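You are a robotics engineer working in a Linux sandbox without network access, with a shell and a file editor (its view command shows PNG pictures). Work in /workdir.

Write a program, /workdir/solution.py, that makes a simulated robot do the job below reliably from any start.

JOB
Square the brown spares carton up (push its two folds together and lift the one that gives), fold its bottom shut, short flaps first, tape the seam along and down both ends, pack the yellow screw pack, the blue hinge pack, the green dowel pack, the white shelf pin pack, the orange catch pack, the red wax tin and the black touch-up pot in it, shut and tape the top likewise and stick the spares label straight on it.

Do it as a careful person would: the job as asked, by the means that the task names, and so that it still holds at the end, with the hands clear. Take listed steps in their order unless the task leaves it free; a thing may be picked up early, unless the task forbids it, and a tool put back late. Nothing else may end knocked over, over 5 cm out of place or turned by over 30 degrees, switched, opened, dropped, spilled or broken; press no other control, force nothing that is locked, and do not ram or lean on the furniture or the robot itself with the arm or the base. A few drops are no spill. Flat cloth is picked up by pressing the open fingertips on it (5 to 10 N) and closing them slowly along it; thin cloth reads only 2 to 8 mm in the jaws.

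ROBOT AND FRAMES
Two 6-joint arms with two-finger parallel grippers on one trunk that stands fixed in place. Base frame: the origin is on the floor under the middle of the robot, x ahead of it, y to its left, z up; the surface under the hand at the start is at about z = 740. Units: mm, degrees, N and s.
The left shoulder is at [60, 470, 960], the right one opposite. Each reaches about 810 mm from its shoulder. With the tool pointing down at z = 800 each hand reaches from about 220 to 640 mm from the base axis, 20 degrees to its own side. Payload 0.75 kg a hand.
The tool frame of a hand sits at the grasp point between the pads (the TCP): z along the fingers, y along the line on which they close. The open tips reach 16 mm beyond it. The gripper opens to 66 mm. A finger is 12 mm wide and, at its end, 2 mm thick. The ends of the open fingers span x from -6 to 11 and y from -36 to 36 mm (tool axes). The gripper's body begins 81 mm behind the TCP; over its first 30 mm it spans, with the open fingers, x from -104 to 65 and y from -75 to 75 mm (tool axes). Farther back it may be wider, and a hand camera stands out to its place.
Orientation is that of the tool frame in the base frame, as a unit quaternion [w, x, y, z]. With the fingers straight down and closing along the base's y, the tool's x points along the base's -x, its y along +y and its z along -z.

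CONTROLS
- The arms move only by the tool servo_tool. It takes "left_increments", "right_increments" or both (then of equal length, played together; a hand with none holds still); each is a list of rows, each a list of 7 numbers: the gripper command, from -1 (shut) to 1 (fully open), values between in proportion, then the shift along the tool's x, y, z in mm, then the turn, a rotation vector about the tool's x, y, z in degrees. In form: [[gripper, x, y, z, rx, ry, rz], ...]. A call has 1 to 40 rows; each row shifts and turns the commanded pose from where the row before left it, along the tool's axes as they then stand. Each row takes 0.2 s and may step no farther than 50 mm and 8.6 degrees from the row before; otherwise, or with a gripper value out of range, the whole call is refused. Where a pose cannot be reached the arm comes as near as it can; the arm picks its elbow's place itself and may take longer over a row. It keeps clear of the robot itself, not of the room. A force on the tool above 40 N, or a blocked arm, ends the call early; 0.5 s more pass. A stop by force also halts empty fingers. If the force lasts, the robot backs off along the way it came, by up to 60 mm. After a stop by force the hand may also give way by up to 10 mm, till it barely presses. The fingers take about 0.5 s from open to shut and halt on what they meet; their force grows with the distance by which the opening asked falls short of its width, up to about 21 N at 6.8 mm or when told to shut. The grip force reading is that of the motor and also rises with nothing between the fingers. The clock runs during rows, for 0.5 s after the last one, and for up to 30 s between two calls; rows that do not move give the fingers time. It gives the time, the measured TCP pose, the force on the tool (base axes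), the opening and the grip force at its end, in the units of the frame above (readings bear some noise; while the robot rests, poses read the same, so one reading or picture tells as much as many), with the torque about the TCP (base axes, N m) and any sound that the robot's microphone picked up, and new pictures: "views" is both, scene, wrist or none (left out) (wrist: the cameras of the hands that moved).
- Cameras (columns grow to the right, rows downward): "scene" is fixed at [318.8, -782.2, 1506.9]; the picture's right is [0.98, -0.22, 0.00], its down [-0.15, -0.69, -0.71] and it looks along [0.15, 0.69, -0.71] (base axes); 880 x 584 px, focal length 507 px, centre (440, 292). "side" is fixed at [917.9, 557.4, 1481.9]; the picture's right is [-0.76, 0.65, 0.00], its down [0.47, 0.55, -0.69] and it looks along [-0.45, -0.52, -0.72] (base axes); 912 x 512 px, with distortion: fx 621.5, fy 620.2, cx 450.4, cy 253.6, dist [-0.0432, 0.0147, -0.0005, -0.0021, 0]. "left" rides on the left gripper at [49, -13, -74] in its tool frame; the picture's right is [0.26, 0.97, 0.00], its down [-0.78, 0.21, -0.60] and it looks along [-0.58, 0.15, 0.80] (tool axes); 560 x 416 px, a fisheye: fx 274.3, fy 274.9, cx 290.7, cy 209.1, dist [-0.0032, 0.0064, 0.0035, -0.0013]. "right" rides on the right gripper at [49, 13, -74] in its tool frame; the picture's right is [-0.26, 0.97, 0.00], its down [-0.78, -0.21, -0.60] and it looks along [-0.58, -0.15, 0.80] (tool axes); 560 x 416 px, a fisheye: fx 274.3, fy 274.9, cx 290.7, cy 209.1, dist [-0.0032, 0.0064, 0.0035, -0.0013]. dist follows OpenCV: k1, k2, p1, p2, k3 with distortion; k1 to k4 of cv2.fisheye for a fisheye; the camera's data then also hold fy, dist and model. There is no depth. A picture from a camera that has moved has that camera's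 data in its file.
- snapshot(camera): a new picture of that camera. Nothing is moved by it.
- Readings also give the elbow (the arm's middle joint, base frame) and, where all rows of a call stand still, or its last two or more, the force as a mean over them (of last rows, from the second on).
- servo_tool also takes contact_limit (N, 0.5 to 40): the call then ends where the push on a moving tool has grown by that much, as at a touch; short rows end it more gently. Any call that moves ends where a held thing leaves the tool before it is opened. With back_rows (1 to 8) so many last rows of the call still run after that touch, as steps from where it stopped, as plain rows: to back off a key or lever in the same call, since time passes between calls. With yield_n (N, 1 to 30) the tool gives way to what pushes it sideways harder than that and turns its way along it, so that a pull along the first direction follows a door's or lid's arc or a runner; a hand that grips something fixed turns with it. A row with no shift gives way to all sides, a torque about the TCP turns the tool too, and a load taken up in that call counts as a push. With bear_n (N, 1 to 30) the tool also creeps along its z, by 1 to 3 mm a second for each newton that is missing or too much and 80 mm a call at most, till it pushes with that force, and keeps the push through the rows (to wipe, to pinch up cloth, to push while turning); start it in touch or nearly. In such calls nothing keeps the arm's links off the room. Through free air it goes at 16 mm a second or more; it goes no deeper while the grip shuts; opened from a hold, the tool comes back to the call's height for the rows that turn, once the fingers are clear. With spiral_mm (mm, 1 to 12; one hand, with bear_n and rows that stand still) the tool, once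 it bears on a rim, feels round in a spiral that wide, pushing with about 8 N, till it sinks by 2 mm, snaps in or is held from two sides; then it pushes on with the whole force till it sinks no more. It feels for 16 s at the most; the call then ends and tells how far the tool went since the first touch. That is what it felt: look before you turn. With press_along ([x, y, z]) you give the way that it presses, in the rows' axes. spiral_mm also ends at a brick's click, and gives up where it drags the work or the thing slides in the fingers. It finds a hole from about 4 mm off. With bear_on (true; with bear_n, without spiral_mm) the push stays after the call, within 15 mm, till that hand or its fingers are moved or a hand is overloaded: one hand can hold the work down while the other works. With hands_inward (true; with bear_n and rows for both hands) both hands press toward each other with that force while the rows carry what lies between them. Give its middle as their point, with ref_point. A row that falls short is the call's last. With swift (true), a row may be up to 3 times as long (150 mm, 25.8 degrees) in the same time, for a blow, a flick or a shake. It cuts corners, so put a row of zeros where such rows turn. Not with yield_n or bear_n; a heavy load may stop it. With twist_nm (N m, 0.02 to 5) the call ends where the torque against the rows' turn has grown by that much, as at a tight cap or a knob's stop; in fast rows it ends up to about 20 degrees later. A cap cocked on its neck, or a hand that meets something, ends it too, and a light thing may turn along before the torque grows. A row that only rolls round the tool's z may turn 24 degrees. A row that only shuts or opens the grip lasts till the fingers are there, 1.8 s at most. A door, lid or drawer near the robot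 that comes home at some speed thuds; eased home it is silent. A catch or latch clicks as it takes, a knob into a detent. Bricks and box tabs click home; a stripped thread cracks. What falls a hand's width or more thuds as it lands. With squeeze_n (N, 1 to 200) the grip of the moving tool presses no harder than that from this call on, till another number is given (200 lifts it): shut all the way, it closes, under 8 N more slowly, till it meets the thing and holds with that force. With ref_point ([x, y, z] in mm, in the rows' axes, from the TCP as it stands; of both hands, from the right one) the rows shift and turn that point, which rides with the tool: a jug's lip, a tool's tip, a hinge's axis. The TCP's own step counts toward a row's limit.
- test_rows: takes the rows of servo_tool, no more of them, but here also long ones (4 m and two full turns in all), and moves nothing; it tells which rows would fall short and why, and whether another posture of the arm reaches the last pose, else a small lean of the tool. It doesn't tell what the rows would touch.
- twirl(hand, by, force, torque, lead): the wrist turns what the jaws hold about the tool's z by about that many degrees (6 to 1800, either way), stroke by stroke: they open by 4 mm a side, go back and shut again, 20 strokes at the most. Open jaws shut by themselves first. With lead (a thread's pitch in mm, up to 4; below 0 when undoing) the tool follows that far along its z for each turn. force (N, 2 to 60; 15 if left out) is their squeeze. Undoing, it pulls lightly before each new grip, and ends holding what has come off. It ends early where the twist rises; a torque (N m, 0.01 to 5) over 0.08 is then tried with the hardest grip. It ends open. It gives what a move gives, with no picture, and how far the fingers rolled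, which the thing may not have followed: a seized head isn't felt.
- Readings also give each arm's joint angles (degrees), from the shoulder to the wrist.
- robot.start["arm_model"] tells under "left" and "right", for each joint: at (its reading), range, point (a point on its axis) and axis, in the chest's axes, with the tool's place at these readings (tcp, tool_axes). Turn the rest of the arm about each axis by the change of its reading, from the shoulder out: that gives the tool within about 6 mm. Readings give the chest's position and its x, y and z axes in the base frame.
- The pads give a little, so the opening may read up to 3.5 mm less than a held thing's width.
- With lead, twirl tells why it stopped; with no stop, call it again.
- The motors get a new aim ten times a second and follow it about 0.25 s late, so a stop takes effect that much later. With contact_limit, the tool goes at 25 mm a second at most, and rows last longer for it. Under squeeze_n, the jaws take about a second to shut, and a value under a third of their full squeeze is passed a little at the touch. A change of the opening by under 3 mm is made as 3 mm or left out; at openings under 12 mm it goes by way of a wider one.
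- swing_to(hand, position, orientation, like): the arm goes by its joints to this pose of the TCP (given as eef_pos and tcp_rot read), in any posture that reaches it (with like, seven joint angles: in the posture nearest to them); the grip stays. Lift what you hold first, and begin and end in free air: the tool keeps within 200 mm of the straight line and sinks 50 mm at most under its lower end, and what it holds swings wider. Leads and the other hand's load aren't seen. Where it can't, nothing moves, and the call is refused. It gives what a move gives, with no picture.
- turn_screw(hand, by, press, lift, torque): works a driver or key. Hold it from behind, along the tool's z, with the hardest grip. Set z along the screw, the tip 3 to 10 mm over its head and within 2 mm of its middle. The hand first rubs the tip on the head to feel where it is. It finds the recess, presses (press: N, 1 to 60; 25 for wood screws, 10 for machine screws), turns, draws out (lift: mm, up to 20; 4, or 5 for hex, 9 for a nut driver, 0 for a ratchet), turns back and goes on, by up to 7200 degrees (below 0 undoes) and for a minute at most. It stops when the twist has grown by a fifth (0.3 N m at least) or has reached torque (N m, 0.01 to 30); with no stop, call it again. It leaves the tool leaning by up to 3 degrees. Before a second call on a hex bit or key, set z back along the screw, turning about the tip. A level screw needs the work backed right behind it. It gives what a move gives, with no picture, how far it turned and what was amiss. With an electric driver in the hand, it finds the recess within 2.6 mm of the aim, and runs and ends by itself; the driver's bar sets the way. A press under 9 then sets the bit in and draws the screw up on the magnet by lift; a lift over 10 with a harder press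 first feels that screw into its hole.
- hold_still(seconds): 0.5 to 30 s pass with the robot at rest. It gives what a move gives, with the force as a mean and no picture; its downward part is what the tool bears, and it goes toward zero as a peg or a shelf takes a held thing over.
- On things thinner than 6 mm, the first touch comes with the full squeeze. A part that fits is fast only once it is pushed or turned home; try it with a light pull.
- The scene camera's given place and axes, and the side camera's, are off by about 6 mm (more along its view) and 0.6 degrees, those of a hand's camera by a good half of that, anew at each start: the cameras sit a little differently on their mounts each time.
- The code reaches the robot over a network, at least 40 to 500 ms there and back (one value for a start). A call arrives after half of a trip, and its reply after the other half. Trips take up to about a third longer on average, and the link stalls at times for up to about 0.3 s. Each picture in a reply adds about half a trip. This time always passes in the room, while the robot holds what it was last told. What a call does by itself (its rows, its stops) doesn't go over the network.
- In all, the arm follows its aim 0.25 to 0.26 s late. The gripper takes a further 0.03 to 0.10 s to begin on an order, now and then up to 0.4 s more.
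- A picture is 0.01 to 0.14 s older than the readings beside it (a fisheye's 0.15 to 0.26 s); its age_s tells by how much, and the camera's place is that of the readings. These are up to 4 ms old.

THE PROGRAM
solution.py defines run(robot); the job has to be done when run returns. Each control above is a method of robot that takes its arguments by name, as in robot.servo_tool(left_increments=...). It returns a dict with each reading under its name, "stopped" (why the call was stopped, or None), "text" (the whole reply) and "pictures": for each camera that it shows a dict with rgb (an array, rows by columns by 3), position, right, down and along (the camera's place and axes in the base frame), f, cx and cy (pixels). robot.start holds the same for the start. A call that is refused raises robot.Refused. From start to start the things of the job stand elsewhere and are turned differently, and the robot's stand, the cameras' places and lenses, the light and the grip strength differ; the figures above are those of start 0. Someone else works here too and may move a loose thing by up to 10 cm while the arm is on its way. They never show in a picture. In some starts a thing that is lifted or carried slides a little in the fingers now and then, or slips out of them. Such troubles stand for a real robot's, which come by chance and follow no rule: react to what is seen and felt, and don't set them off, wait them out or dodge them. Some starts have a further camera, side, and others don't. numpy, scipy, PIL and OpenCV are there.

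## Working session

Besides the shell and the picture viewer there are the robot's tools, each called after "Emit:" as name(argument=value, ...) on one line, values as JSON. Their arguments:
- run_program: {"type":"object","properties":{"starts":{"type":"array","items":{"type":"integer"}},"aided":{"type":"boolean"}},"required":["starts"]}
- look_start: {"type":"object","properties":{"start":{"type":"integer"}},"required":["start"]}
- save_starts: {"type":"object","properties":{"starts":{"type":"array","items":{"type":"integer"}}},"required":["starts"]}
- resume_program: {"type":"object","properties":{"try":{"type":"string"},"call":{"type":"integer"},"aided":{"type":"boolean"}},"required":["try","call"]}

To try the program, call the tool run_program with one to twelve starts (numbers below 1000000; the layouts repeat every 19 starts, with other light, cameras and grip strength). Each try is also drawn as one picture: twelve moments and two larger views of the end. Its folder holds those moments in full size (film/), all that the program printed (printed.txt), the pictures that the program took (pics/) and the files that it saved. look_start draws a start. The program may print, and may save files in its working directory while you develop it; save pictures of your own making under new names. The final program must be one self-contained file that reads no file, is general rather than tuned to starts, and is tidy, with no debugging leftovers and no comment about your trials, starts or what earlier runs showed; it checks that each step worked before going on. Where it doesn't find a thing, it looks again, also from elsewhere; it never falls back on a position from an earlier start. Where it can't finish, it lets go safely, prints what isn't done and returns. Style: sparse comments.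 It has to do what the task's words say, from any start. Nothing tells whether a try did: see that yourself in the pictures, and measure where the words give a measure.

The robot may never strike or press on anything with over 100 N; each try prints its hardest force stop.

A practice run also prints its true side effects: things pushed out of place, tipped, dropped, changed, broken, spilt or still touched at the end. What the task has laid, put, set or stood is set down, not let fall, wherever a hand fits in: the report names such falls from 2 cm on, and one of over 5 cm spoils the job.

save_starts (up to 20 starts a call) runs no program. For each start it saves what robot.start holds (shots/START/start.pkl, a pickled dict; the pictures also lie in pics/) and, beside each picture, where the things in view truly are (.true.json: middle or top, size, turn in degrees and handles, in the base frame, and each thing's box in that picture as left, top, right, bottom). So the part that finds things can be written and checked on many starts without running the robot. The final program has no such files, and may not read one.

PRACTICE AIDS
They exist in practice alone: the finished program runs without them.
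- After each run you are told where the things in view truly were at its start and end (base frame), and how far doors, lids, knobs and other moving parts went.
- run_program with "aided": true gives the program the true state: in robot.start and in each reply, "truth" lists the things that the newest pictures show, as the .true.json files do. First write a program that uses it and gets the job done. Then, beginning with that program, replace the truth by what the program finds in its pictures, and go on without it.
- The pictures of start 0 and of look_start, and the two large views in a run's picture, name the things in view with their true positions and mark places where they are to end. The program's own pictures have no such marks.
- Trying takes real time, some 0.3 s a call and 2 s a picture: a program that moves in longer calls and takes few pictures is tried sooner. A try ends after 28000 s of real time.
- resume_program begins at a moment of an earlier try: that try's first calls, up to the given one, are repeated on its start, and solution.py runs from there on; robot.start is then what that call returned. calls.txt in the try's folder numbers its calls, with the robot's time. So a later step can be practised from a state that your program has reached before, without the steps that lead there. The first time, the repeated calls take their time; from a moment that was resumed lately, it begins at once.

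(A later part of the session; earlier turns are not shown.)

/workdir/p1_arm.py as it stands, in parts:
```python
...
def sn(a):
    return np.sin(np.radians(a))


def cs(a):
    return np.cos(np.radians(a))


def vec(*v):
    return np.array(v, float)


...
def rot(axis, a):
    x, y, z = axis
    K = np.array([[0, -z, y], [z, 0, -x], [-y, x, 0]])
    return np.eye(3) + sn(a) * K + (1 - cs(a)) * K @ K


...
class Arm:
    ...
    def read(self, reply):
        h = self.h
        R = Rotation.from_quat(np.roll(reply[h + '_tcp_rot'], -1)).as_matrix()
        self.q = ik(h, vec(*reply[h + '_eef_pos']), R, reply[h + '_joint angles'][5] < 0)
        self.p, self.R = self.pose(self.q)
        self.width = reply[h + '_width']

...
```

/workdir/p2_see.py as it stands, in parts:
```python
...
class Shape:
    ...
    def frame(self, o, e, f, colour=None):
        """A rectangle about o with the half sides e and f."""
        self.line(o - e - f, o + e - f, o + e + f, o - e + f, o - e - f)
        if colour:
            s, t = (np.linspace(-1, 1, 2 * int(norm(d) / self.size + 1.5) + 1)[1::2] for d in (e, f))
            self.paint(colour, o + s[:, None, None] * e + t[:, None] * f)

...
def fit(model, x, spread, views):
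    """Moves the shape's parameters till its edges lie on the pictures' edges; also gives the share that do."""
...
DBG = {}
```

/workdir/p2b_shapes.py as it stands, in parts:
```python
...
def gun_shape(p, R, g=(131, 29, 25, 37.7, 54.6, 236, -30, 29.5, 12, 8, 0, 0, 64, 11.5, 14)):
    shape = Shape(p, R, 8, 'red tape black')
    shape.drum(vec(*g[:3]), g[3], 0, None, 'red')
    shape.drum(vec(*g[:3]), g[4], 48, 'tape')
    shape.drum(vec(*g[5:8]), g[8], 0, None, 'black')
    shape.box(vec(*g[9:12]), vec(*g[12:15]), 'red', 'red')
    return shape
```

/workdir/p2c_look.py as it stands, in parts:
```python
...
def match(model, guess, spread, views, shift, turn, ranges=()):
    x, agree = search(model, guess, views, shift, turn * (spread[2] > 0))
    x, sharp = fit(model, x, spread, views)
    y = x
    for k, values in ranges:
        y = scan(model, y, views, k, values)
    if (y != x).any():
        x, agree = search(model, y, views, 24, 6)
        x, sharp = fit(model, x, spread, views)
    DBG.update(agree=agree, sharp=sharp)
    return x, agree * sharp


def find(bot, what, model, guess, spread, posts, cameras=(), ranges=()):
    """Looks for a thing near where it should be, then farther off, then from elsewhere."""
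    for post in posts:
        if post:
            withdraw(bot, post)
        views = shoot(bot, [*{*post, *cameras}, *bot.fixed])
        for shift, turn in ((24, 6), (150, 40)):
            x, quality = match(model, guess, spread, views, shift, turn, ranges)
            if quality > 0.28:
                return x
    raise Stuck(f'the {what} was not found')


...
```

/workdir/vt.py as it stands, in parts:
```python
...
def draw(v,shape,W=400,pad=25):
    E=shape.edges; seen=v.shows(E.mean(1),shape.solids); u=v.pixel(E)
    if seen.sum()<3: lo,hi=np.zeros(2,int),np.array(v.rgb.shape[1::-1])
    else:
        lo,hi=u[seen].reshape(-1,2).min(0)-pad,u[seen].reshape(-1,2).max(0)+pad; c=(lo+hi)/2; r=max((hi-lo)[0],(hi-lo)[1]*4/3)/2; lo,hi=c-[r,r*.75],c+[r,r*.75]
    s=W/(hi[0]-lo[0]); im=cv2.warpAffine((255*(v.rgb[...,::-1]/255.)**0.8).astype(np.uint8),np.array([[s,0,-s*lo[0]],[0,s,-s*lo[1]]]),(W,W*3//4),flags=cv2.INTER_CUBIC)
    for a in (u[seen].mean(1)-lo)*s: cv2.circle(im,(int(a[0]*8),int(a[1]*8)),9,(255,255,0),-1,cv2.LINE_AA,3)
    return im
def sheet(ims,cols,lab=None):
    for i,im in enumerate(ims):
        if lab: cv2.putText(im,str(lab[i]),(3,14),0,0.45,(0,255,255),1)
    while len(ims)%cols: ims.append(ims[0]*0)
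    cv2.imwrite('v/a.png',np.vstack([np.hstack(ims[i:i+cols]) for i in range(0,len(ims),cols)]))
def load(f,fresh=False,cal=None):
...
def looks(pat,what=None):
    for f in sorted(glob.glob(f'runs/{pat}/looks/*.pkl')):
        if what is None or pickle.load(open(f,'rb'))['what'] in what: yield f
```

```bash
cd /workdir && cat p3_job.py
```

```text
# ---------------------------------------------------------------- handling the carton

def drag_flat(bot, C, goal):
    """Slides the flat carton with a fingertip of each hand."""
    def press(pose, z, force=0):
        P = Place(pose, TABLE)
        R = {h: tool(pose[2] + 90 + 25 * SIDE[h], 15) for h in HANDS}
        return {h: (tip_at(P.at(s, -20, z), R[h]), R[h], -1, -Z * force) for h, s in zip(HANDS, (-40, 210))}
    bot.go(press(C.pose, 150), press(C.pose, 35), settle=1)
    bot.go(press(C.pose, 12), press(C.pose, 12, 7), step=6)
    bot.go(*(press(p, 12, 7) for p in steps(C.pose, goal, 8)), step=8, turn=2)
    bot.go(press(goal, 14), press(goal, 70), step=12)


def square_up(bot, C):
    """The left hand pins the lower flap's ledge; the right pushes the far fold in and lifts it."""
    RL = frame(-Z * cs(46) + C.b * sn(46), x=-C.a)

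    def ledge(v, z, force=0):
        return tip_at(C.at(20, v, z), RL, -2), RL, -1, -Z * force

    def fork(s, z, lean):
        R = frame(-Z * cs(lean) - C.a * sn(lean), x=-C.b)
        return tip_at(C.at(s, -40, z), R, -33), R, 1

    def arc(t):
        return fork(120 + 160 * cs(t) + CARD * sn(t), CARD + 160 * sn(t) - CARD * cs(t), min(14 + 0.6 * t, 50 + 0.1 * t))
    bot.go({'left': ledge(-146, 60), 'right': fork(296, 75, 14)})
    bot.go({'left': ledge(-144, 10), 'right': fork(297, 3, 14)}, step=12, settle=3)
    bot.move('left', ledge(-132, 10), ledge(-124, 3), ledge(-124, 3, 12), step=3)
    C.o += C.b * 9
    bot.move('right', fork(284, 3, 14), fork(282, 20, 16), *map(arc, steps(8, 40, 8)), step=4)
    bot.move('right', *map(arc, steps(40, 138, 8)), step=8)
    bot.wait(15)
    bot.move('right', *map(arc, steps(138, 62, 8)), step=10)
    bot.go({'left': (bot.left.aim[0] + vec(-10, 0, 25), None, None, NO_FORCE), 'right': bot.shifted('right', vec(0, -30, 30))},
           {'left': (vec(290, C.o[1], 860),), 'right': bot.shifted('right', vec(0, -50, 110))}, {'left': (vec(280, C.o[1] + 10, 990),)})


def stand_up(bot, C, pose):
    """Takes the lying carton by the two short flaps that face the robot and stands it with them up."""
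    def pinch(c, yaw, pitch, depth=15, grip=-1, slant=0):
        Rc = rot(Z, yaw) @ rot(X, -pitch)
        R = frame(Rc @ vec(0, cs(15), -sn(15)), y=-Rc[:, 0])
        return {h: (c + Rc @ vec(SIDE[h] * LONG + slant, depth - 133.5, 30), R, grip) for h in HANDS}
    c, slant, rim = C.at(0, 0, 88.5), 117 * cs(C.shear), RIM[C.end]
    out = pinch(c, C.yaw, 0, -26, 1, slant)
    bot.go({h: (p + vec(-10, -40 * SIDE[h], 140), R, 1) for h, (p, R, _) in out.items()})
    bot.go(out, settle=1)
    bot.go(pinch(c, C.yaw, 0, 15, 1, slant), step=10)
    bot.jaws(HANDS, -1)
    if min(arm.width for arm in bot.arm.values()) < 1.2:
        raise Stuck('a short flap was missed')
    keys = np.array([[*c, C.yaw, 0], [*c + 25 * Z, C.yaw, 0], [c[0] - 15, c[1] / 2, 915, -90, 30],
                     [410, 0, 917, -90, 60], [*pose[:2], 900, -90, 90], [*pose[:2], rim - 28, pose[2], 90], [*pose[:2], rim - 51, pose[2], 90]])
    way = [k for a, b in zip(keys, keys[1:]) for k in steps(a, b, 10)]
    bot.go(pinch(c, C.yaw, 0), *(pinch(k[:3], *k[3:]) for k in way), step=12, turn=4, hold=2)
    bot.jaws(HANDS, 0)
    bot.go(pinch(keys[-1, :3], pose[2], 90, -35, 0), step=12)


def fold_short(bot, B, start, most):
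    """Bends both short flaps past flat, so that they stay nearly shut."""
    def push(t, out=0, up=0, bent=0):
        way = {}
        for h in HANDS:
            o = B.a * SIDE[h]
            along, face = Z * cs(t) - o * sn(t), o * cs(t) + Z * sn(t)
            R = frame(-Z * cs(20) - o * sn(20), x=-o)
            p = B.o + o * (LONG + out) + Z * (up - 4) + 66 * along + 1.7 * face
            way[h] = (tip_at(p - R[:, 0] * 6 * cs(np.clip(t, 0, 90)), R), R, 0.6, -face * 3.5 * bent)
        return way
    bot.go(push(start, 25 - start / 4, 75))
    bot.go(push(start, 16 - start / 3), settle=1)
    bot.go(*(push(t, bent=min(1, (t - start) / 25)) for t in np.r_[start, steps(start, most, 10)]), step=10)
    bot.wait(15)
    bot.go(*(push(t) for t in steps(most, 50, 12)), push(45, up=75), step=15)


def spread(bot, B, short):
    """Bends a pair of top flaps outward, to make room for the hand."""
    def push(t, inside=0, up=0, force=0):
        way = {}
        for h in HANDS:
            o = SIDE[h] * (B.a if short else -B.b)
            along, face = Z * cs(t) + o * sn(t), Z * sn(t) - o * cs(t)
            R = frame(-Z * cs(12) - B.a * SIDE[h] * sn(12), x=-o) if short else tool(B.yaw + 90 + 90 * SIDE[h], 35)
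            p = B.o + o * ((LONG if short else WIDE) - inside) + Z * (up - 4 * short) + 66 * along + (3 + 7 * cs(t)) * face
            way[h] = (tip_at(p, R), R, 0.6 if short else -1, -face * force)
        return way
    bot.go(push(0, 15, 70))
    bot.go(push(0, 15), settle=1)
    bot.go(*(push(t, force=(3 if short else 5) * min(1, t / 25)) for t in np.r_[0, steps(0, 88, 8)]), step=8, hold=15)
    bot.go(*(push(t) for t in steps(88, 25, 12)), push(25, up=70), step=15)


def carry(bot, B, pose, weight, splayed=0):
    """Lifts the carton by its two long flaps, first raising them if they are splayed, and sets it down at another pose."""
    def pinch(pose, up=0, grip=-1, force=0, out=0, bent=splayed > 0):
        P, way = Place(pose, B.o[2]), {}
        for h, lean in zip(HANDS, (30, 14)):
            a, o = P.a * SIDE[h], -P.b * SIDE[h]
            way[h] = (P.o + a * 28 + o * (WIDE + out) + Z * (74 + up), frame(-Z * cs(lean) - a * sn(lean), x=a), grip, Z * force / 2 - o * 4 * bent)
        return way

    def arc(pose, t, clear=0, up=0):
        return pinch(pose, FLAP * (cs(t) - 1) + up, 1, 0, max(0, FLAP * sn(t) - 30 + clear), np.clip((splayed - t) / 35, 0, 1))
    bot.go(arc(B.pose, splayed, 18, 70))
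    bot.go(arc(B.pose, splayed, 18), step=12, settle=1)
    if splayed:
        bot.go(*(arc(B.pose, t) for t in np.linspace(splayed, 20, 6)), pinch(B.pose, 0, 1), step=8)
    bot.jaws(HANDS, -1, squeeze_n=200)
    if min(arm.width for arm in bot.arm.values()) < 1.2:
        raise Stuck('a long flap was missed')
    bot.go(pinch(B.pose, 12, force=weight), *(pinch(p, 12, force=weight) for p in steps(B.pose, pose, 10)), step=10, turn=4)
    bot.go(pinch(pose), step=4, settle=1, tol=2)
    bot.jaws(HANDS, 1)
    bot.go(*(arc(pose, t) for t in np.linspace(0, splayed, 6)), arc(pose, splayed, 12, 60), step=12)


def fold_long(bot, B, start):
    """Pushes both long flaps shut, then holds them with the two fingers of the left hand."""
    tools = {'left': tool(B.yaw - 45, 38), 'right': tool(B.yaw + 90, 30)}

    def push(t, out=0, up=0, force=0):
        way = {}
        for h, R in tools.items():
            o = -B.b * SIDE[h]
            along, face = Z * cs(t) - o * sn(t), o * cs(t) + Z * sn(t)
            p = B.o + o * (WIDE + out) + Z * up + 56 * along + (3 + 3 * cs(t)) * face
            way[h] = (tip_at(p, R), R, -1, -face * force)
        return way
    bot.go(push(start, 25 - start * 0.6, 80))
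    bot.go(push(start, 16 - start * 0.7), settle=1)
    for a, z in ((start, 30), (30, 55), (55, 78)):
        bot.go(*(push(t, force=6.5 * min(1, (t - start) / (20 - start / 2))) for t in steps(a, z, 6)), step=6, settle=2, tol=2.5)
    bot.go(push(84, force=7), push(90, force=11), step=6)
    bot.wait(12)
    bot.left.trim *= 0
    bot.move('left', push(90)['left'], push(70, up=70)['left'], hold_shut(B, 8, 95))
    bot.move('left', hold_shut(B, 8, 66), settle=1)
    bot.move('left', hold_shut(B, 0, 30, 3), hold_shut(B, 0, 4, 10), step=6)
    bot.right.trim *= 0
    bot.go({'right': push(90)['right'], 'left': hold_shut(B, 0, 4, 20)}, {'right': push(90, up=25)['right']},
           {'right': push(90, 50, 110)['right']})


def hold_shut(B, v, z, force=0):
    R = tool(B.yaw - 20, 38)
    return tip_at(B.at(-68, v, z), R), R, 1, -Z * force


def squeeze(c, yaw, roll=0, tilt=0, force=0, out=0, grip=1):
    """Fingertips on both end walls, on the line through c. They only grip when nearly head-on."""
    Rc, way = rot(Z, yaw) @ rot(X, -roll), {}
    for h in HANDS:
        n, w = -SIDE[h] * Rc[:, 0], Rc[:, 2]
        R = frame(n * cs(tilt) - w * sn(tilt), x=-n * sn(tilt) - w * cs(tilt))
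        way[h] = (tip_at(c - n * (LONG + 3 + out), R), R, grip, n * force)
    return way


def slide(bot, B, pose):
    """Turns the carton between the hands, pushes it lengthwise to the pose and turns it again."""
    def hold(k, tilt=60, force=0, out=0, up=0):
        return squeeze(vec(k[0], k[1], B.o[2] - 40 + up), k[2], 0, tilt, force, out)
    course = np.clip(-90 + wrap(heading(pose - B.pose) + 90, 180), -108, -50)
    end = B.pose[:2] + vec(cs(course), sn(course)) * (pose[1] - B.pose[1]) / sn(course)
    keys = np.array([B.pose, [*B.pose[:2], course], [*end, course], [*end, pose[2]]])
    bot.go(hold(keys[0], 75, out=25, up=90))
    bot.go(hold(keys[0], out=22), hold(keys[0], out=2), step=10)
    for a, b in zip(keys, keys[1:]):
        bot.go(hold(a, force=6), *(hold(k, force=6) for k in steps(a, b, 8)), step=8, turn=4)
    bot.go(hold(keys[-1], out=2), hold(keys[-1], out=25), hold(keys[-1], 75, out=30, up=90), step=12)


def lay_down(bot, B, pose):
    """Lifts the taped carton and lays it on its side, the open end toward the robot."""
    def hold(k, force=8, out=0, tilt=0):
        return squeeze(k[:3], k[3], k[4] + 20, tilt, force, out, 0.4)
    c, end = B.at(0, -50, -50), vec(*pose[:2], TABLE + WIDE + 51)
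    keys = np.array([[*c, B.yaw, 0], [*c + 30 * Z, B.yaw, 0], [*(c + end)[:2] / 2, 935, -90, 45], [*end + 30 * Z, -90, 90], [*end, -90, 90]])
    bot.go(hold(keys[0], 0, 30, 8), hold(keys[0], 0, 10, 5), step=15, settle=1)
    bot.go(hold(keys[0], 0), hold(keys[0]), step=3)
    for a, b in zip(keys, keys[1:]):
        bot.go(*(hold(k) for k in steps(a, b, 10)), step=10, turn=4)
    bot.go(hold(keys[-1], 0), hold(keys[-1], 0, 25), step=6)
    bot.go(hold(keys[-1] + vec(-30, 0, 110, 0, 0), 0, 45))


# ---------------------------------------------------------------- the tape gun

ROLLER, GUN_MASS_AT, GUN_WEIGHT = vec(235, -31, 0), vec(120, 8, -3), 4.5  # from the middle of the handle
SPLAY = 33  # angle between the fingers and the handle while the gun hangs


class Gun:
    """Where the gun lay, and how it sits in the jaws: the grip point in its own frame and its angle to the fingers."""

    def __init__(self, home, arm):
        self.home, self.roll_offset, self.grip, self.splay = home, arm.offset[5], vec(-13, 0, -9), SPLAY

    def hand(self, roller, yaw, lean=0, push=NO_FORCE):
        """The waypoint that puts the roller there and presses with push; the gun twists in the jaws under load."""
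        G = rot(Z, yaw) @ rot(Y, 90) @ rot(Z, lean)
        p = roller + G @ (self.grip - ROLLER)
        moment = (np.cross(roller - p, push) + np.cross(G @ (GUN_MASS_AT - self.grip), Z * GUN_WEIGHT)) / 1000
        R = rot(G[:, 2], 7.5 * np.tanh(moment @ G[:, 2] / 0.55)) @ frame(G @ vec(cs(self.splay), 0, -sn(self.splay)), y=-G[:, 1])
        return p + G[:, 1] * 2.5 * (push @ G[:, 1]), R, -1, np.r_[push + Z * GUN_WEIGHT, moment]

    def on(self, B, a, z, lean=0, along=0, up=0, v=0):
        return self.hand(B.at(a, v, z), B.yaw - 90, lean, B.a * along + Z * up)

    def resting(self, pitch, lean, x):
        """The waypoint with the nose on the board and the handle raised, canted or swung to keep the wrist off its stop."""
        rise, raised = 258 * sn(pitch) - 12 * sn(pitch) ** 2 + 29 * (cs(pitch) - 1), min(1, pitch / 40)
        for k in np.arange(0, 20, 0.5):
            p = self.home.at(x, 240 * cs(pitch) * sn(k * raised), rise)
            R = rot(self.home.a, k * (raised - 1)) @ tool(self.home.yaw - k * raised, lean, 180)
            if -170 < ik('right', p, R)[5] - self.roll_offset < 0:
                break
        return p, R, -1, Z * min(pitch / 6, 2 + pitch / 45)

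    def way_to(self, B):
        turns = np.linspace(self.home.yaw - 20, B.yaw - 90, 6)
        spots = np.linspace(vec(370, -380, 1100), vec(430, -370, 1100), 6)
        return [(p, tool(yaw, 14 - self.splay, 180), -1, Z * GUN_WEIGHT) for p, yaw in zip(spots, turns)] + [self.on(B, 185, 865 - B.o[2])]


def take_gun(bot, gun):
    """Grips the handle from above and lifts it, so that the gun pivots nose down in the jaws."""
    G, R = gun.home, gun.resting(0, 6, 0)[1]
    bot.move('right', (G.at(0, 20, 150), tool(G.yaw - 25, 10, 180), 0.7), (G.at(0, 0, 45), rot(Z, -5) @ R), settle=1)
    bot.move('right', (G.o, R), step=10, settle=1)
    bot.jaws(['right'], -1)
    if not 18 < bot.right.width < 28:
        raise Stuck('the tape gun was missed')
    back = (370 - G.o[0]) / G.a[0]
    way = [gun.resting(p, min(6, 90 - SPLAY - p), back * p / 76) for p in steps(0, 76, 8)]
    bot.move('right', *way, (way[-1][0] + 70 * Z, rot(Z, -5) @ way[-1][1], -1, Z * GUN_WEIGHT), step=10, turn=3)


def put_gun(bot, B, gun):
    way = [gun.resting(p, 6 + p / 8, 250 * (1 - cs(p))) for p in np.linspace(56, 0, 8)]
    bot.move('right', *gun.way_to(B)[::-1], (way[0][0] + 80 * Z, rot(Z, -5) @ way[0][1]), step=20, turn=5)
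    bot.move('right', *way, (gun.home.at(0, 0, -3),), step=10, turn=3, hold=2)
    bot.jaws(['right'], 0.7)
    bot.move('right', (gun.home.at(0, 0, 45), rot(Z, -5) @ way[-1][1]), (gun.home.at(0, 20, 150), tool(gun.home.yaw - 25, 10, 180)), step=15)


def steady(B, z, force=0):
    R = tool(B.yaw - 40, 42)
    return tip_at(B.at(15, 62, z), R), R, -1, -Z * force


def see_grip(bot, gun):
    """Measures how the gun sits in the jaws."""
    def model(x):
        G = bot.right.R @ frame(vec(cs(x[2]), 0, -sn(x[2])), y=-Y) @ rot(Z, x[3])
        return gun_shape(bot.right.p - G @ vec(x[0], 0, x[1]), G)
    x, sharp = fit(model, (gun.grip[0], gun.grip[2], gun.splay, 0), (5, 4, 5, 4), shoot(bot, ['right', *bot.fixed]))
    gun.grip, gun.splay = vec(x[0], 0, x[1]), x[2]


def tape(bot, B, gun):
    """Starts the tape on the far end wall, rolls it along the seam and cuts it on the near one. Corners are taken in the air."""
    def roll(*spots, step=5, **options):
        bot.move('right', *(gun.on(B, *s) for s in spots), step=step, turn=3, hold=2, **options)
    low = -44 if B.end == 'top' else -58
    bot.move('right', *gun.way_to(B), step=20, turn=5)
    roll((165, low, 3), step=10, settle=1)
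    see_grip(bot, gun)
    roll((150, low, 3), step=10, settle=1)
    a, free = 136, bot.right.width
    gun.splay -= 3
    roll((a, low, 3), (a, low, 3, -3))
    while bot.right.width < free + 1.3 and a > 116:
        a -= 4
        roll((a, low, 3, -3))
    see_grip(bot, gun)
    roll((a, -30, 4, -3, 1), (a, -12, 5, -3, 1))
    roll((140, -10, 3), (144, 8, 0))
    roll((136, 25, -3), (112, 25, -6))
    roll((112, 14, -6), (112, 14, -6, 0, -7))
    roll((100, 14, -6, -1.2, -7), (0, 14, -6, -1.2, -7))
    bot.move('left', hold_shut(B, 0, 4), hold_shut(B, 0, 50), (B.at(-100, 200, 110),))
    roll((-85, 14, -6, -1.2, -7))
    bot.move('left', (B.at(-20, 200, 110), steady(B, 0)[1], -1), steady(B, 50))
    bot.move('left', steady(B, 3), steady(B, 3, 12), step=8)
    roll((-106, 14, -6, -1.2, -7))
    roll((-112, 14, -6, 0, -2), (-116, 24, -6))
    roll((-130, 24, 20), (-140, 18, 40))
    roll((-150, 4, 54), (-154, -24, 54))
    roll((-134, -18, 54), (-134, -18, 54, 3))
    roll((-134, -30, 54, 3, -1))
    roll((-134, low - 3, 54, 3, -1))
    roll((-134, low - 3, 45, 3, 0))
    roll((-134, low - 3, 35, 2, 0))
    roll((-165, low + 2, 30))
    bot.move('left', steady(B, 3), steady(B, 70), (B.at(-20, 200, 110),), REST['left'])
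    bot.move('right', gun.on(B, -170, 45, 5), gun.on(B, -20, 45, 0, v=-60), gun.on(B, 170, 45, 0, v=-130), step=20, turn=5)


# ---------------------------------------------------------------- the spares and the label

# place in the carton, low things where the short flaps dip in; lean of the hand; grip off the middle
BERTHS = {'yellow screw pack': ((-4, -33, 0), 25, 0), 'blue hinge pack': ((-71, 33, 0), -10, 18),
          'green dowel pack': ((12, 33, 0), 25, 0), 'white shelf pin pack': ((-80, -33, 0), -10, 12),
          'orange catch pack': ((76, -33, 0), 28, -12), 'red wax tin': ((82, 33, 0), 28, 0),
          'black touch-up pot': ((-4, -30, 35), 25, 0)}


def pack(bot, B, name, P):
    """Takes one of the spares from about the place P and sets it down in the carton."""
    (length, width, height), ((a, b, z), lean, off) = SPARES[name][0], BERTHS[name]
    hold = vec(off, 0, height - 1)

    def grasp(P):
        G = rot(Z, (-90 if length == width else -90 + wrap(P.yaw + 90, 180)) + 180 * (lean < 0))
        return P.o + G @ hold, G @ tool(0, lean)
    p, R = grasp(P)
    p, R = grasp(see_spare(bot, name, P, [{'left': (p - 165 * R[:, 2], R, 1)}, *above('left', P.o)]))
    bot.move('left', (p + 45 * Z, R), settle=2)
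    bot.move('left', (p, R), step=12, settle=1, tol=2)
    bot.jaws(['left'], -1, squeeze_n=12)
    if abs(bot.left.width - width + 1) > 5:
        raise Stuck(f'the {name} was missed')
    high = np.r_[p[:2], 918 + height], R
    cant = 0 if z else 16 * np.sign(b)
    G = B.R @ rot(X, cant)
    q, R = B.at(a, b, FLOOR - B.o[2] + z + 2 + width / 2 * abs(sn(cant))) + G @ hold, G @ tool(0, lean)
    over = np.r_[(q - B.R @ vec(a / 4, b / 3, 0))[:2], 918 + height], R
    bot.move('left', (p + 30 * Z,), high, over, step=20)
    bot.move('left', (q + 45 * Z, R), step=15, settle=2)
    bot.move('left', (q, R), step=8, settle=1)
    bot.jaws(['left'], min(1, (width + 12) / 33 - 1))
    bot.move('left', (q - R[:, 2] * 25,), over, step=20)


def nip(P, x, z=0, grip=-1, y=0):
    """The right hand reaching in low, one finger over the other."""
    R = frame(P.a * cs(30) - Z * sn(30), x=-P.b)
    return tip_at(P.at(x, y, z), R), R, grip


def dab(P, x, y, z, force=0):
    R = tool(P.yaw - 90, 20)
    return tip_at(P.at(x, y, z), R), R, -1, -Z * force


def take_label(bot, L):
    """Nips the end that stands out of the feeder and peels the label off; the wrist has to flip over for that."""
    bot.move('right', (L.at(-75, 0, 95), tool(0, 15, 90), 0))
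    bot.flip('right', *nip(L, -75, 65)[:2], True)
    bot.move('right', nip(L, -75, 6, 0), step=15, settle=2)
    bot.move('right', nip(L, -44, 0, 0), step=6, settle=2)
    bot.jaws(['right'], -1)
    bot.move('right', nip(L, -46, 10), nip(L, -50, 40), step=4)
    bot.move('right', nip(L, -50, 65), step=10)


def lay_label(bot, L, P):
    """The label hangs from the fingers: its free end lands first, and the left hand pins it while the right lets go."""
    bot.move('right', nip(L, -50, 100, y=20), nip(L, -50, 120, y=120), nip(P, -30, 110, y=-200), nip(P, -15, 95), step=15, settle=2)
    for x, z in ((-15, 75), (-22, 60), (-30, 45), (-38, 28), (-43, 12), (-44, 6)):
        bot.move('right', nip(P, x, z), step=5, settle=1)
    bot.move('left', dab(P, 0, 190, 110), dab(P, 20, 30, 70), dab(P, 20, 0, 15), settle=1)
    bot.move('left', dab(P, 20, 0, 1), dab(P, 20, 0, 1, 6), step=4)
    bot.move('right', nip(P, -44, 11, -0.55), hold=4)
    bot.move('right', nip(P, -66, 11, -0.55), nip(P, -80, 14, -0.55), step=3)
    bot.move('right', nip(P, -80, 70, -0.55), nip(P, -30, 100, y=-200), step=15)
    bot.move('left', dab(P, 20, 0, 1), dab(P, 20, 0, 15), step=6)


def press_label(bot, P):
    """Dabs the label down all over; wiping would drag the carton along."""
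    for y, way in ((-9, -1), (9, 1), (27, -1), (-27, 1)):
        bot.move('left', *(dab(P, x * way, y, *at) for x in np.linspace(-48, 48, 6) for at in ((12,), (1, 3), (1, 6), (1, 3), (12,))), step=20)
```

```bash
cd /workdir && cat p4_run.py devrun.py exp.py build.py mk.py vt.py t11.py
```

```text
# ---------------------------------------------------------------- the job

WORK, TAPING = vec(482, 45, -90), vec(358, -125, -29)  # about where the hands reach best for these steps


def near(P, pose, mm, degrees):
    return norm(P.pose[:2] - pose[:2]) < mm and abs(P.yaw - pose[2]) < degrees


class Job:
    def __init__(self, robot):
        self.bot = Body(robot)

    def see(self, pose=None, end=None, short=None, long=None, lying=False, hands=HANDS):
        """Looks at the carton, expecting it as it was but for what is given."""
        C = self.carton
        flaps = [old if new is None else [new] * 2 for old, new in ((C.short, short), (C.long, long))]
        x = np.r_[C.pose if pose is None else pose, 90, flaps[0], flaps[1]]
        self.carton = see_carton(self.bot, Carton(x, end or C.end, lying=lying), hands)
        return self.carton

    def look_around(self):
        views = get_bearings(self.bot)
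        self.label = see_label(self.bot, Place((480, -495, 0), FEEDER))
        self.gun = Place((*self.label.at(-91, 118, 0)[:2], self.label.yaw + 2), HANDLE)
        self.carton = see_flat(self.bot, (430, 40, -90))
        room = Room(views, self.carton)

        def elbow_room(pose):
            finger = min(norm((Place(pose, HANDLE).at(338, b, 0) - self.gun.at(131, 29, 0))) for b in range(-72, 0, 12)) - 55
            return min(room.about(pose, (-121, 305), (-138, 146)), finger, 14) - 0.08 * norm((pose - WORK) * (2, 1, 6))
        self.work = max((WORK + (x, y, yaw) for x in (0, -6) for y in range(-20, 45, 4) for yaw in (0, -2, -4)), key=elbow_room)
        self.inset = X * max(0, room.edge - 255)
        self.taping = max((TAPING + self.inset + Y * y for y in range(0, 40, 4)), key=lambda pose: min(room.about(pose, (0, 124), (-89, 0)), 24))

    def square(self):
        bot, C = self.bot, self.carton
        for _ in range(3):
            if not near(C, self.work, 8, 2.5):
                drag_flat(bot, C, self.work)
                C = see_flat(bot, self.work)
        square_up(bot, C)
        self.carton = Carton((*C.o[:2], C.yaw), 'bottom', lying=True)
        self.see(lying=True)

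    def stand(self):
        pose = vec(365, 0, -90) + self.inset
        stand_up(self.bot, self.carton, pose)
        self.see(pose)

    def short_flaps(self):
        top = self.carton.end == 'top'
        fold_short(self.bot, self.carton, -49 * top, 133 if top else 138)
        self.see(short=84)

    def to_taping(self):
        top = self.carton.end == 'top'
        carry(self.bot, self.carton, self.taping, 8 if top else 1.3, 50 * top)
        self.see(self.taping)

    def long_flaps(self):
        fold_long(self.bot, self.carton, -45 * (self.carton.end == 'top'))
        self.see(short=90, long=90, hands=['right'])

    def tape(self):
        bot = self.bot
        self.gun = see_gun(bot, self.gun)
        gun = Gun(self.gun, bot.right)
        take_gun(bot, gun)
        tape(bot, self.carton, gun)
        put_gun(bot, self.carton, gun)
        self.see()

    def slide(self):
        pose = vec(385, 0, -90) + self.inset
        slide(self.bot, self.carton, pose)
        self.see(pose)

    def lay_down(self):
        pose = vec(WORK[0], 0, -90)
        lay_down(self.bot, self.carton, pose)
        self.see(pose, 'top', 0, 0, lying=True)

    def stand_again(self):
        pose = vec(360, -25, -90) + self.inset
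        stand_up(self.bot, self.carton, pose)
        self.see(pose)

    def spread(self):
        spread(self.bot, self.carton, True)
        self.see(short=-48)
        spread(self.bot, self.carton, False)
        self.see(long=-48)

    def pack(self):
        bot = self.bot
        places = see_spares(bot)
        for name, P in places.items():
            pack(bot, self.carton, name, P)
        self.see()

    def stick(self):
        bot = self.bot
        L = see_label(bot, self.label)
        P = Place((*self.carton.at(0, 40, 0)[:2], self.carton.yaw), RIM['top'] + 2)
        take_label(bot, L)
        shoot(bot, ['right', *bot.fixed])
        lay_label(bot, L, P)
        press_label(bot, P)
        bot.flip('right', *REST['right'][:2], False)
        self.see()

    def finish(self):
        withdraw(self.bot)


STEPS = ['look_around', 'square', 'stand', 'short_flaps', 'to_taping', 'long_flaps', 'tape', 'slide', 'lay_down', 'stand_again',
         'spread', 'pack', 'short_flaps', 'to_taping', 'long_flaps', 'tape', 'stick', 'finish']
"dev only: truth, logs of views, state log for resume"
import pickle,glob,copy,os,time,traceback
np.set_printoptions(precision=1,suppress=True,linewidth=200)
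LOG=[]; T={}; NOW={}; MODE={'eyes':'truth'}; COUNT=[0]
def _shoot(bot,cameras):
    out=[]; NOW.clear()
    for name in cameras:
        r=bot.robot.snapshot(camera=name); NOW.update({t['name'].replace('brown spares carton ','').replace('brown spares ',''):t for t in r.get('truth',[])})
        out.append(View(bot,name,r['pictures'][name])); out[-1].raw=r['pictures'][name]
    T.update(NOW); LAST[:]=out; return out
LAST=[]; shoot=_shoot
def keep(bot,what,views,**k):
    COUNT[0]+=1; os.makedirs('looks',exist_ok=True)
    raw=[(v.name,{**v.raw,'rgb':cv2.imencode('.png',v.rgb)[1]},v.arms) for v in views]
    pickle.dump(dict(what=what,views=raw,offset={h:a.offset for h,a in bot.arm.items()},stand=bot.left.stand,mount=bot.mount,gain=bot.gain,truth=dict(NOW),t=bot.reply['t'],step=MODE.get('step'),hand=(bot.right.p,bot.right.R),**k),open('looks/%03d.pkl'%COUNT[0],'wb'))
def true_carton(end,lying,guess):
    c=lambda k:vec(*T[k]['centre']); K=NOW; yaw=T['carton']['yaw']; x=vec(*guess)
    x[2]=yaw=guess[2]+wrap(yaw-guess[2],180); R=rot(Z,yaw); sh=T['right wall']['now'] if 'right wall' in T else 90
    if lying: mid=c('carton'); x[3]=sh
    else:
        s=1 if end=='bottom' else -1; mid=c('carton')+s*87*(R[:,1]*sn(sh)+R[:,0]*cs(sh)); x[3]=sh
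    x[:2]=mid[:2]
    for k,t in T.items():
        if k.endswith(end+' flap'):
            v=(vec(*t['pivot'])-mid)@R; i=int(v[0]>0 if not lying else k[0]=='r') if k[0] in 'lr' else 2+int(v[2]>87 if lying and end=='bottom' else v[2]>-87 if lying else v[1]>0); x[4+i]=t['now']
    return x
def true_x(what,guess):
    if what=='flat carton': t=T['carton']; return vec(*t['centre'][:2],t['yaw'])
    if what=='carton': return true_carton(*MODE['carton'],guess)
    if what=='label': t=T['spares label']; return vec(*t['centre'][:2],t['yaw']+90,FEEDER)
    if what=='tape gun': t=T['red carton tape gun']; return vec(*t['handles'][0][:2],t['yaw'])
    t=T[what]; return vec(*t['centre'][:2],guess[2]+wrap(t['yaw']-guess[2],180)*('pack' in what),t['foot_top_z'][0])
_find,_see_carton,_see_grip,_locate,_bearings=find,see_carton,see_grip,locate_spare,get_bearings
def find(bot,what,model,guess,spread,posts,cameras=(),*a,**k):
    if MODE['eyes']=='truth':
        withdraw(bot,posts[0]); shoot(bot,[*{*posts[0],*cameras},*bot.fixed]); x=tr=true_x(what,guess); say(what,'true',tr,'-guess',(tr-guess)[:3])
    else:
        try: x=_find(bot,what,model,guess,spread,posts,cameras,*a,**k)
        except Stuck: keep(bot,what,LAST,guess=guess,carton=MODE.get('carton'),true=None); raise
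        tr=true_x(what,guess) if T else None; say(what[:10],x.round().astype(int).tolist(),'e',None if tr is None else (x-tr).round().astype(int).tolist(),'%.2f %.2f'%(DBG['agree'],DBG['sharp']))
    keep(bot,what,LAST,guess=guess,carton=MODE.get('carton'),true=tr); return x
def see_carton(bot,C,*a,**k): MODE['carton']=(C.end,C.lying); return _see_carton(bot,C,*a,**k)
def gun_in_hand(bot):
    t=T['red carton tape gun']; H=np.array(t['handles'][0]); d=np.array(t['centre'])-H
    y=-bot.right.R[:,1]; e=d-y*(d@y); ang=np.degrees(np.arctan2(d@y,norm(e)))-10.7
    x=unit(e)*cs(ang)+y*sn(ang); y=unit(y-x*(x@y)); G=np.c_[x,y,np.cross(x,y)]
    return H,G,ang,np.degrees(np.arctan2(-bot.right.R[:,2]@G[:,2],bot.right.R[:,2]@unit(e))),(bot.right.p-H)@G
def see_grip(bot,gun):
    guess=(gun.grip[0],gun.grip[2],gun.splay,0)
    if MODE['eyes']=='truth': shoot(bot,['right',*bot.fixed])
    else: _see_grip(bot,gun)
    tr=None
    if T:
        H,G,tw,phi,grip=gun_in_hand(bot); tr=vec(grip[0],grip[2],phi,tw)
        if MODE['eyes']=='truth': gun.splay,gun.grip=phi,grip*vec(1,0,1)
    say('grip',gun.grip,round(gun.splay,1),'true',tr,'w',bot.right.width); keep(bot,'grip',LAST,guess=guess,true=tr)
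def locate_spare(name,views):
    if name==next(iter(SPARES)): keep(JOB.bot,'spares',views)
    return Place(true_x(name,(0,0,-90)),BOARD) if MODE['eyes']=='truth' else _locate(name,views)
def get_bearings(bot):
    t=time.process_time(); views=_bearings(bot); keep(bot,'tour',views); say('cal',bot.left.offset,bot.right.offset,bot.left.stand,bot.fixed,'like %.2f'%DBG['likeness'].min(),'cpu %.0f'%(time.process_time()-t)); return views
def say(*a):
    b=JOB.bot; h=[k for k in b.heard if k]; print('%4.0f'%b.reply['t'],*a,*([h] if h and h!=MODE.get('heard') else [])); MODE['heard']=h
def mark(name):
    bot=JOB.bot; st={k:v for k,v in vars(JOB).items() if k!='bot'}; bs={k:v for k,v in vars(bot).items() if k not in('robot','reply','arm','left','right','views')}
    pk=lambda v:('@',type(v).__name__,{k:pk(w) for k,w in vars(v).items()}) if isinstance(v,(Place,Gun)) else {k:pk(w) for k,w in v.items()} if isinstance(v,dict) else copy.deepcopy(v)
    LOG.append((bot.reply['t'],name,{h:copy.deepcopy(vars(a)) for h,a in bot.arm.items()},dict(T),pk(st),pk(bs))); pickle.dump(LOG,open('log.pkl','wb')); print('MARK',name,'t=%.0f'%bot.reply['t'])
def begin(robot,runs=None):
    "resumes at the mark of these earlier runs whose time and pose match robot.start"
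    global JOB
    if robot.start['t']<1: JOB=Job(robot); return 0
    def un(v):
        if isinstance(v,tuple) and v and isinstance(v[0],str) and v[0]=='@': o=object.__new__(globals()[v[1]]); vars(o).update(un(v[2])); return o
        return {k:un(w) for k,w in v.items()} if isinstance(v,dict) else v
    best=(9,)
    for f in sorted(glob.glob('/workdir/runs/*/log.pkl'))[::-1]:
        if int(f.split('/')[-2][:3])<62: continue
        L=pickle.load(open(f,'rb'))
        for i,l in enumerate(L):
            d=abs(l[0]-robot.start['t'])+sum(norm(fk(h,l[2][h]['q'])[0]-robot.start[h+'_eef_pos']) for h in HANDS)
            if d<best[0]-0.01: best=(d,L[:i+1],f)
    LOG.extend(best[1]); _,name,arms,tr,st,bs=LOG[-1]; print('resumed',name,best[2],best[0])
    JOB=object.__new__(Job); JOB.bot=bot=object.__new__(Body); vars(bot).update(un(bs)); bot.robot=robot; bot.arm={h:Arm(h) for h in HANDS}; bot.left,bot.right=bot.arm['left'],bot.arm['right']
    for h,a in bot.arm.items(): vars(a).update(arms[h])
    vars(JOB).update(un(st)); T.update(tr); bot.wait(0.5); return int(name.split()[0])+1
def play(robot,eyes='truth',last=99):
    MODE['eyes']=eyes
    for i in range(begin(robot),min(last+1,len(STEPS))):
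        MODE['step']=(i,STEPS[i])
        try: getattr(JOB,STEPS[i])()
        except Exception as e:
            print('FAILED',i,STEPS[i],repr(e),[(f.name,f.line[:70]) for f in traceback.extract_tb(e.__traceback__)][2:4],'miss',JOB.bot.left.miss,JOB.bot.right.miss); keep(JOB.bot,'failed',shoot(JOB.bot,list(JOB.bot.mount))); return
        if i==0: say('work',JOB.work,'inset',JOB.inset[0],'taping',JOB.taping)
        JOB.bot.heard=[]; JOB.bot.wait(0.5); mark('%d %s'%(i,STEPS[i]))
def run(robot): play(robot,'truth')
import sys
parts=['p1_arm.py','p2_see.py','p2b_shapes.py','p2c_look.py','p3_job.py','p4_run.py']+(['devrun.py','exp.py'] if len(sys.argv)<2 else [])
open('solution.py','w').write('\n\n'.join(open(p).read() for p in parts))
"mk.py RUN: call numbers of the marks"
import sys,glob,pickle
d=glob.glob('runs/'+sys.argv[1]+'*')[0]; C=[l.split() for l in open(d+'/calls.txt') if l[0].isdigit()]
print(d,[(l[1],next((c[0] for c in C if abs(float(c[1])-l[0])<0.06),None)) for l in pickle.load(open(d+'/log.pkl','rb'))][-int(sys.argv[2]) if len(sys.argv)>2 else -8:])
"vision test helpers"
import pickle,time,sys,glob,os
for _f in ('p1_arm.py','p2_see.py','p2b_shapes.py','p2c_look.py'): exec(compile(open(_f).read(),_f,'exec'))
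np.set_printoptions(precision=1,suppress=True,linewidth=200)
class Rb: pass
def draw(v,shape,W=400,pad=25):
    E=shape.edges; seen=v.shows(E.mean(1),shape.solids); u=v.pixel(E)
    if seen.sum()<3: lo,hi=np.zeros(2,int),np.array(v.rgb.shape[1::-1])
    else:
        lo,hi=u[seen].reshape(-1,2).min(0)-pad,u[seen].reshape(-1,2).max(0)+pad; c=(lo+hi)/2; r=max((hi-lo)[0],(hi-lo)[1]*4/3)/2; lo,hi=c-[r,r*.75],c+[r,r*.75]
    s=W/(hi[0]-lo[0]); im=cv2.warpAffine((255*(v.rgb[...,::-1]/255.)**0.8).astype(np.uint8),np.array([[s,0,-s*lo[0]],[0,s,-s*lo[1]]]),(W,W*3//4),flags=cv2.INTER_CUBIC)
    for a in (u[seen].mean(1)-lo)*s: cv2.circle(im,(int(a[0]*8),int(a[1]*8)),9,(255,255,0),-1,cv2.LINE_AA,3)
    return im
def sheet(ims,cols,lab=None):
    for i,im in enumerate(ims):
        if lab: cv2.putText(im,str(lab[i]),(3,14),0,0.45,(0,255,255),1)
    while len(ims)%cols: ims.append(ims[0]*0)
    cv2.imwrite('v/a.png',np.vstack([np.hstack(ims[i:i+cols]) for i in range(0,len(ims),cols)]))
def load(f,fresh=False,cal=None):
    d=pickle.load(open(f,'rb')); bot=Rb(); bot.arm={h:Arm(h) for h in HANDS}; bot.left,bot.right=bot.arm.values(); bot.mount,bot.gain=d['mount'],d['gain']
    for h in HANDS: bot.arm[h].offset=d['offset'][h]*(not fresh); bot.arm[h].stand=d.get('stand',np.zeros(6))*(not fresh)
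    if fresh: bot.mount={k:np.zeros(6) for k in bot.mount}; bot.gain={k:np.ones(3) for k in bot.mount}
    cal=os.path.dirname(f)+'/../cal.pkl'
    if not fresh and os.path.exists(cal) and '/062_' in f: bot.left.offset,bot.right.offset,bot.left.stand,bot.mount=pickle.load(open(cal,'rb')); bot.right.stand=bot.left.stand
    views=[]
    for name,raw,arms in d['views']:
        for h,(q,w) in arms.items(): a=bot.arm[h]; a.q,a.width=q,w; a.p,a.R=a.pose(q)
        views.append(View(bot,name,{**raw,'rgb':cv2.imdecode(raw['rgb'],1)}))
    return bot,views,d
def looks(pat,what=None):
    for f in sorted(glob.glob(f'runs/{pat}/looks/*.pkl')):
        if what is None or pickle.load(open(f,'rb'))['what'] in what: yield f
exec(open('vt.py').read())
ims=[]; lab=[]; I=lambda x:np.round(x).astype(int).tolist()
for f in looks(sys.argv[1],sys.argv[2].split(',')):
    bot,views,d=load(f); w=d['what']; t=time.time(); ranges=(); tr=d['true']
    if len(sys.argv)>3 and sys.argv[3]=='noside': views=[v for v in views if v.name!='side']
    if w=='carton':
        end,lying=d['carton']; m=lambda x:carton_shape(x,end,lying); sp=(12,12,5,5,15,15,15,15); ranges=[(3,range(20,120,6))] if lying else [(k,range(-70,100,9)) for k in(6,7,4,5)]
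        if lying and '/062' in f: tr[:2]-=rot(Z,tr[2])[:2,0]*87*cs(tr[3])
    elif w=='flat carton': m,sp=flat_shape,(10,10,5)
    elif w=='label': m,sp=label_shape,(6,6,8,0)
    elif w=='tape gun': m,sp=lambda x:gun_shape(vec(x[0],x[1],HANDLE),rot(Z,x[2])),(8,8,5)
    else: m,sp=lambda x:spare_shape(x,w),(6,6,8*('pack' in w),0)
    out=f'{f[9:16]} {w[:6]} {d["step"][0]}'
    for shift,turn in ((24,6),(150,40)):
        x,q=match(m,d['guess'],sp,views,shift,turn,ranges); out+=' | %s %.2f %.2f'%(I(x if tr is None else x-tr),DBG['agree'],DBG['sharp'])
        if q>0.28 and 'all' not in sys.argv: break
    print(out,'%.1fs'%(time.time()-t))
    ims+=[draw(v,m(x),300,10) for v in sorted(views,key=lambda v:v.name)[:2]]; lab+=[f'{f[14:16]} {d["step"][1]} {k}' for k in sorted(v.name for v in views)[:2]]
sheet(ims[:24],6,lab)
```

```bash
cd /workdir && export OMP_NUM_THREADS=1 && python t11.py '062_start*' 'flat carton,label,tape gun' x all 2>&1 | cut -c1-150; ls runs | tail -8; ls runs/062_start2 runs/062_start2/looks
```

```text
start14 label 0 | [36, 4, 0, 0] 0.72 0.32 | [3, -1, 1, 0] 0.95 0.52 0.4s
start14 flat c 0 | [2, -3, 0] 0.80 0.89 | [2, -3, 0] 0.88 0.89 0.4s
start14 flat c 1 | [1, -3, 0] 0.91 0.81 | [1, -3, 0] 0.89 0.81 0.4s
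start2/ label 0 | [1, -2, 0, 0] 0.95 0.85 | [1, -2, 0, 0] 0.98 0.87 0.4s
start2/ flat c 0 | [35, -2, 0] 0.69 0.30 | [4, -3, 0] 0.72 0.71 0.4s
start2/ flat c 1 | [5, -4, 0] 0.76 0.71 | [5, -4, 0] 0.75 0.71 0.4s
start2/ tape g 6 | [-1, -1, -1] 0.74 0.54 | [-1, -1, -1] 0.75 0.54 0.6s
start3/ label 0 | [1, -1, -1, 0] 0.88 0.81 | [0, -1, -1, 0] 0.97 0.88 0.4s
start3/ flat c 0 | [1, -2, 0] 0.84 0.75 | [1, -2, 0] 0.84 0.75 0.4s
start3/ flat c 1 | [0, -2, 0] 0.81 0.74 | [1, -2, 0] 0.82 0.74 0.4s
start3/ tape g 6 | [-2, -1, -1] 0.71 0.78 | [-2, -1, -2] 0.70 0.79 0.6s
start7/ label 0 | [-52, 1, 0, 0] 0.61 0.27 | [-7, 3, 0, 0] 0.96 0.57 0.4s
start7/ flat c 0 | [-39, 3, 0] 0.60 0.36 | [3, 3, 0] 0.84 0.76 0.4s
start7/ flat c 1 | [3, 3, -1] 0.85 0.76 | [3, 3, -1] 0.85 0.76 0.4s
start9/ label 0 | [51, 25, -1, 0] 0.56 0.23 | [0, 0, 0, 0] 0.95 0.82 0.4s
start9/ flat c 0 | [0, -1, 0] 0.71 0.76 | [0, -1, 0] 0.84 0.75 0.4s
start9/ flat c 1 | [0, -1, 0] 0.94 0.73 | [0, -1, 0] 0.92 0.73 0.4s
060_start0
061_start0
062_start0
062_start14
062_start2
062_start3
062_start7
062_start9
runs/062_start2:
cal.pkl
calls.txt
film
film.png
log.pkl
looks
pics
printed.txt
solution.py

runs/062_start2/looks:
001.pkl
002.pkl
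003.pkl
004.pkl
005.pkl
006.pkl
007.pkl
008.pkl
009.pkl
010.pkl
011.pkl
012.pkl
013.pkl
```

```bash
cd /workdir && export OMP_NUM_THREADS=1 && python - <<'E'
s=open('p2c_look.py').read()
s=s.replace('''        for shift, turn in ((24, 6), (150, 40)):
            x, quality = match(model, guess, spread, views, shift, turn, ranges)
            if quality > 0.28:
                return x
''','''        x, agree, sharp = max((match(model, guess, spread, views, shift, turn, ranges) for shift, turn in ((24, 6), (150, 40))),
                              key=lambda m: m[1] * m[2])
        DBG.update(agree=agree, sharp=sharp)
        if agree * sharp > 0.27:
            return x
''').replace('''    DBG.update(agree=agree, sharp=sharp)
    return x, agree * sharp
''','''    return x, agree, sharp
''')
open('p2c_look.py','w').write(s)
s=open('t11.py').read()
s=s.replace("x,q=match(m,d['guess'],sp,views,shift,turn,ranges); out+=' | %s %.2f %.2f'%(I(x if tr is None else x-tr),DBG['agree'],DBG['sharp'])","x,ag,sh=match(m,d['guess'],sp,views,shift,turn,ranges); q=ag*sh; out+=' | %s %.2f %.2f'%(I(x if tr is None else x-tr),ag,sh)")
open('t11.py','w').write(s)
E
cat > t12.py <<'E'
exec(open('vt.py').read())
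ims=[]; lab=[]
for f in looks(sys.argv[1],['grip']):
    bot,views,d=load(f)
    def model(x):
        G = bot.right.R @ frame(vec(cs(x[2]), 0, -sn(x[2])), y=-Y) @ rot(Z, x[3])
        return gun_shape(bot.right.p - G @ vec(x[0], 0, x[1]), G)
    x,sharp=fit(model,d['guess'],(5,4,5,4),views); print(f,vec(*d['guess']),x,d['true'],'%.2f'%sharp,DBG['sd'])
    ims+=[draw(v,model(x),400,25) for v in views]; lab+=[v.name for v in views]
sheet(ims,4,lab)
E
python t12.py '062_start*'
```

```text
runs/062_start2/looks/011.pkl [-13.  -9.  33.   0.] [-9.3 -8.3 28.9 -0.6] [-13.1 -11.8  27.7  -0.7] 0.61 [0.3 0.4 0.2 0.1]
runs/062_start2/looks/012.pkl [-13.1 -11.8  24.7   0. ] [ -9.2 -12.   24.6   5.6] [-13.2 -12.5  24.6   5.9] 0.64 [0.3 0.4 0.2 0.1]
runs/062_start3/looks/011.pkl [-13.  -9.  33.   0.] [-7.5 -8.2 29.9 -1.2] [-7.6 -7.1 29.6 -0.6] 0.61 [0.4 0.3 0.2 0.1]
runs/062_start3/looks/012.pkl [-7.6 -7.1 26.6  0. ] [ -7.8 -10.2  27.5   5.1] [-8.5 -7.8 27.7  6.2] 0.57 [0.4 0.3 0.2 0.1]
```

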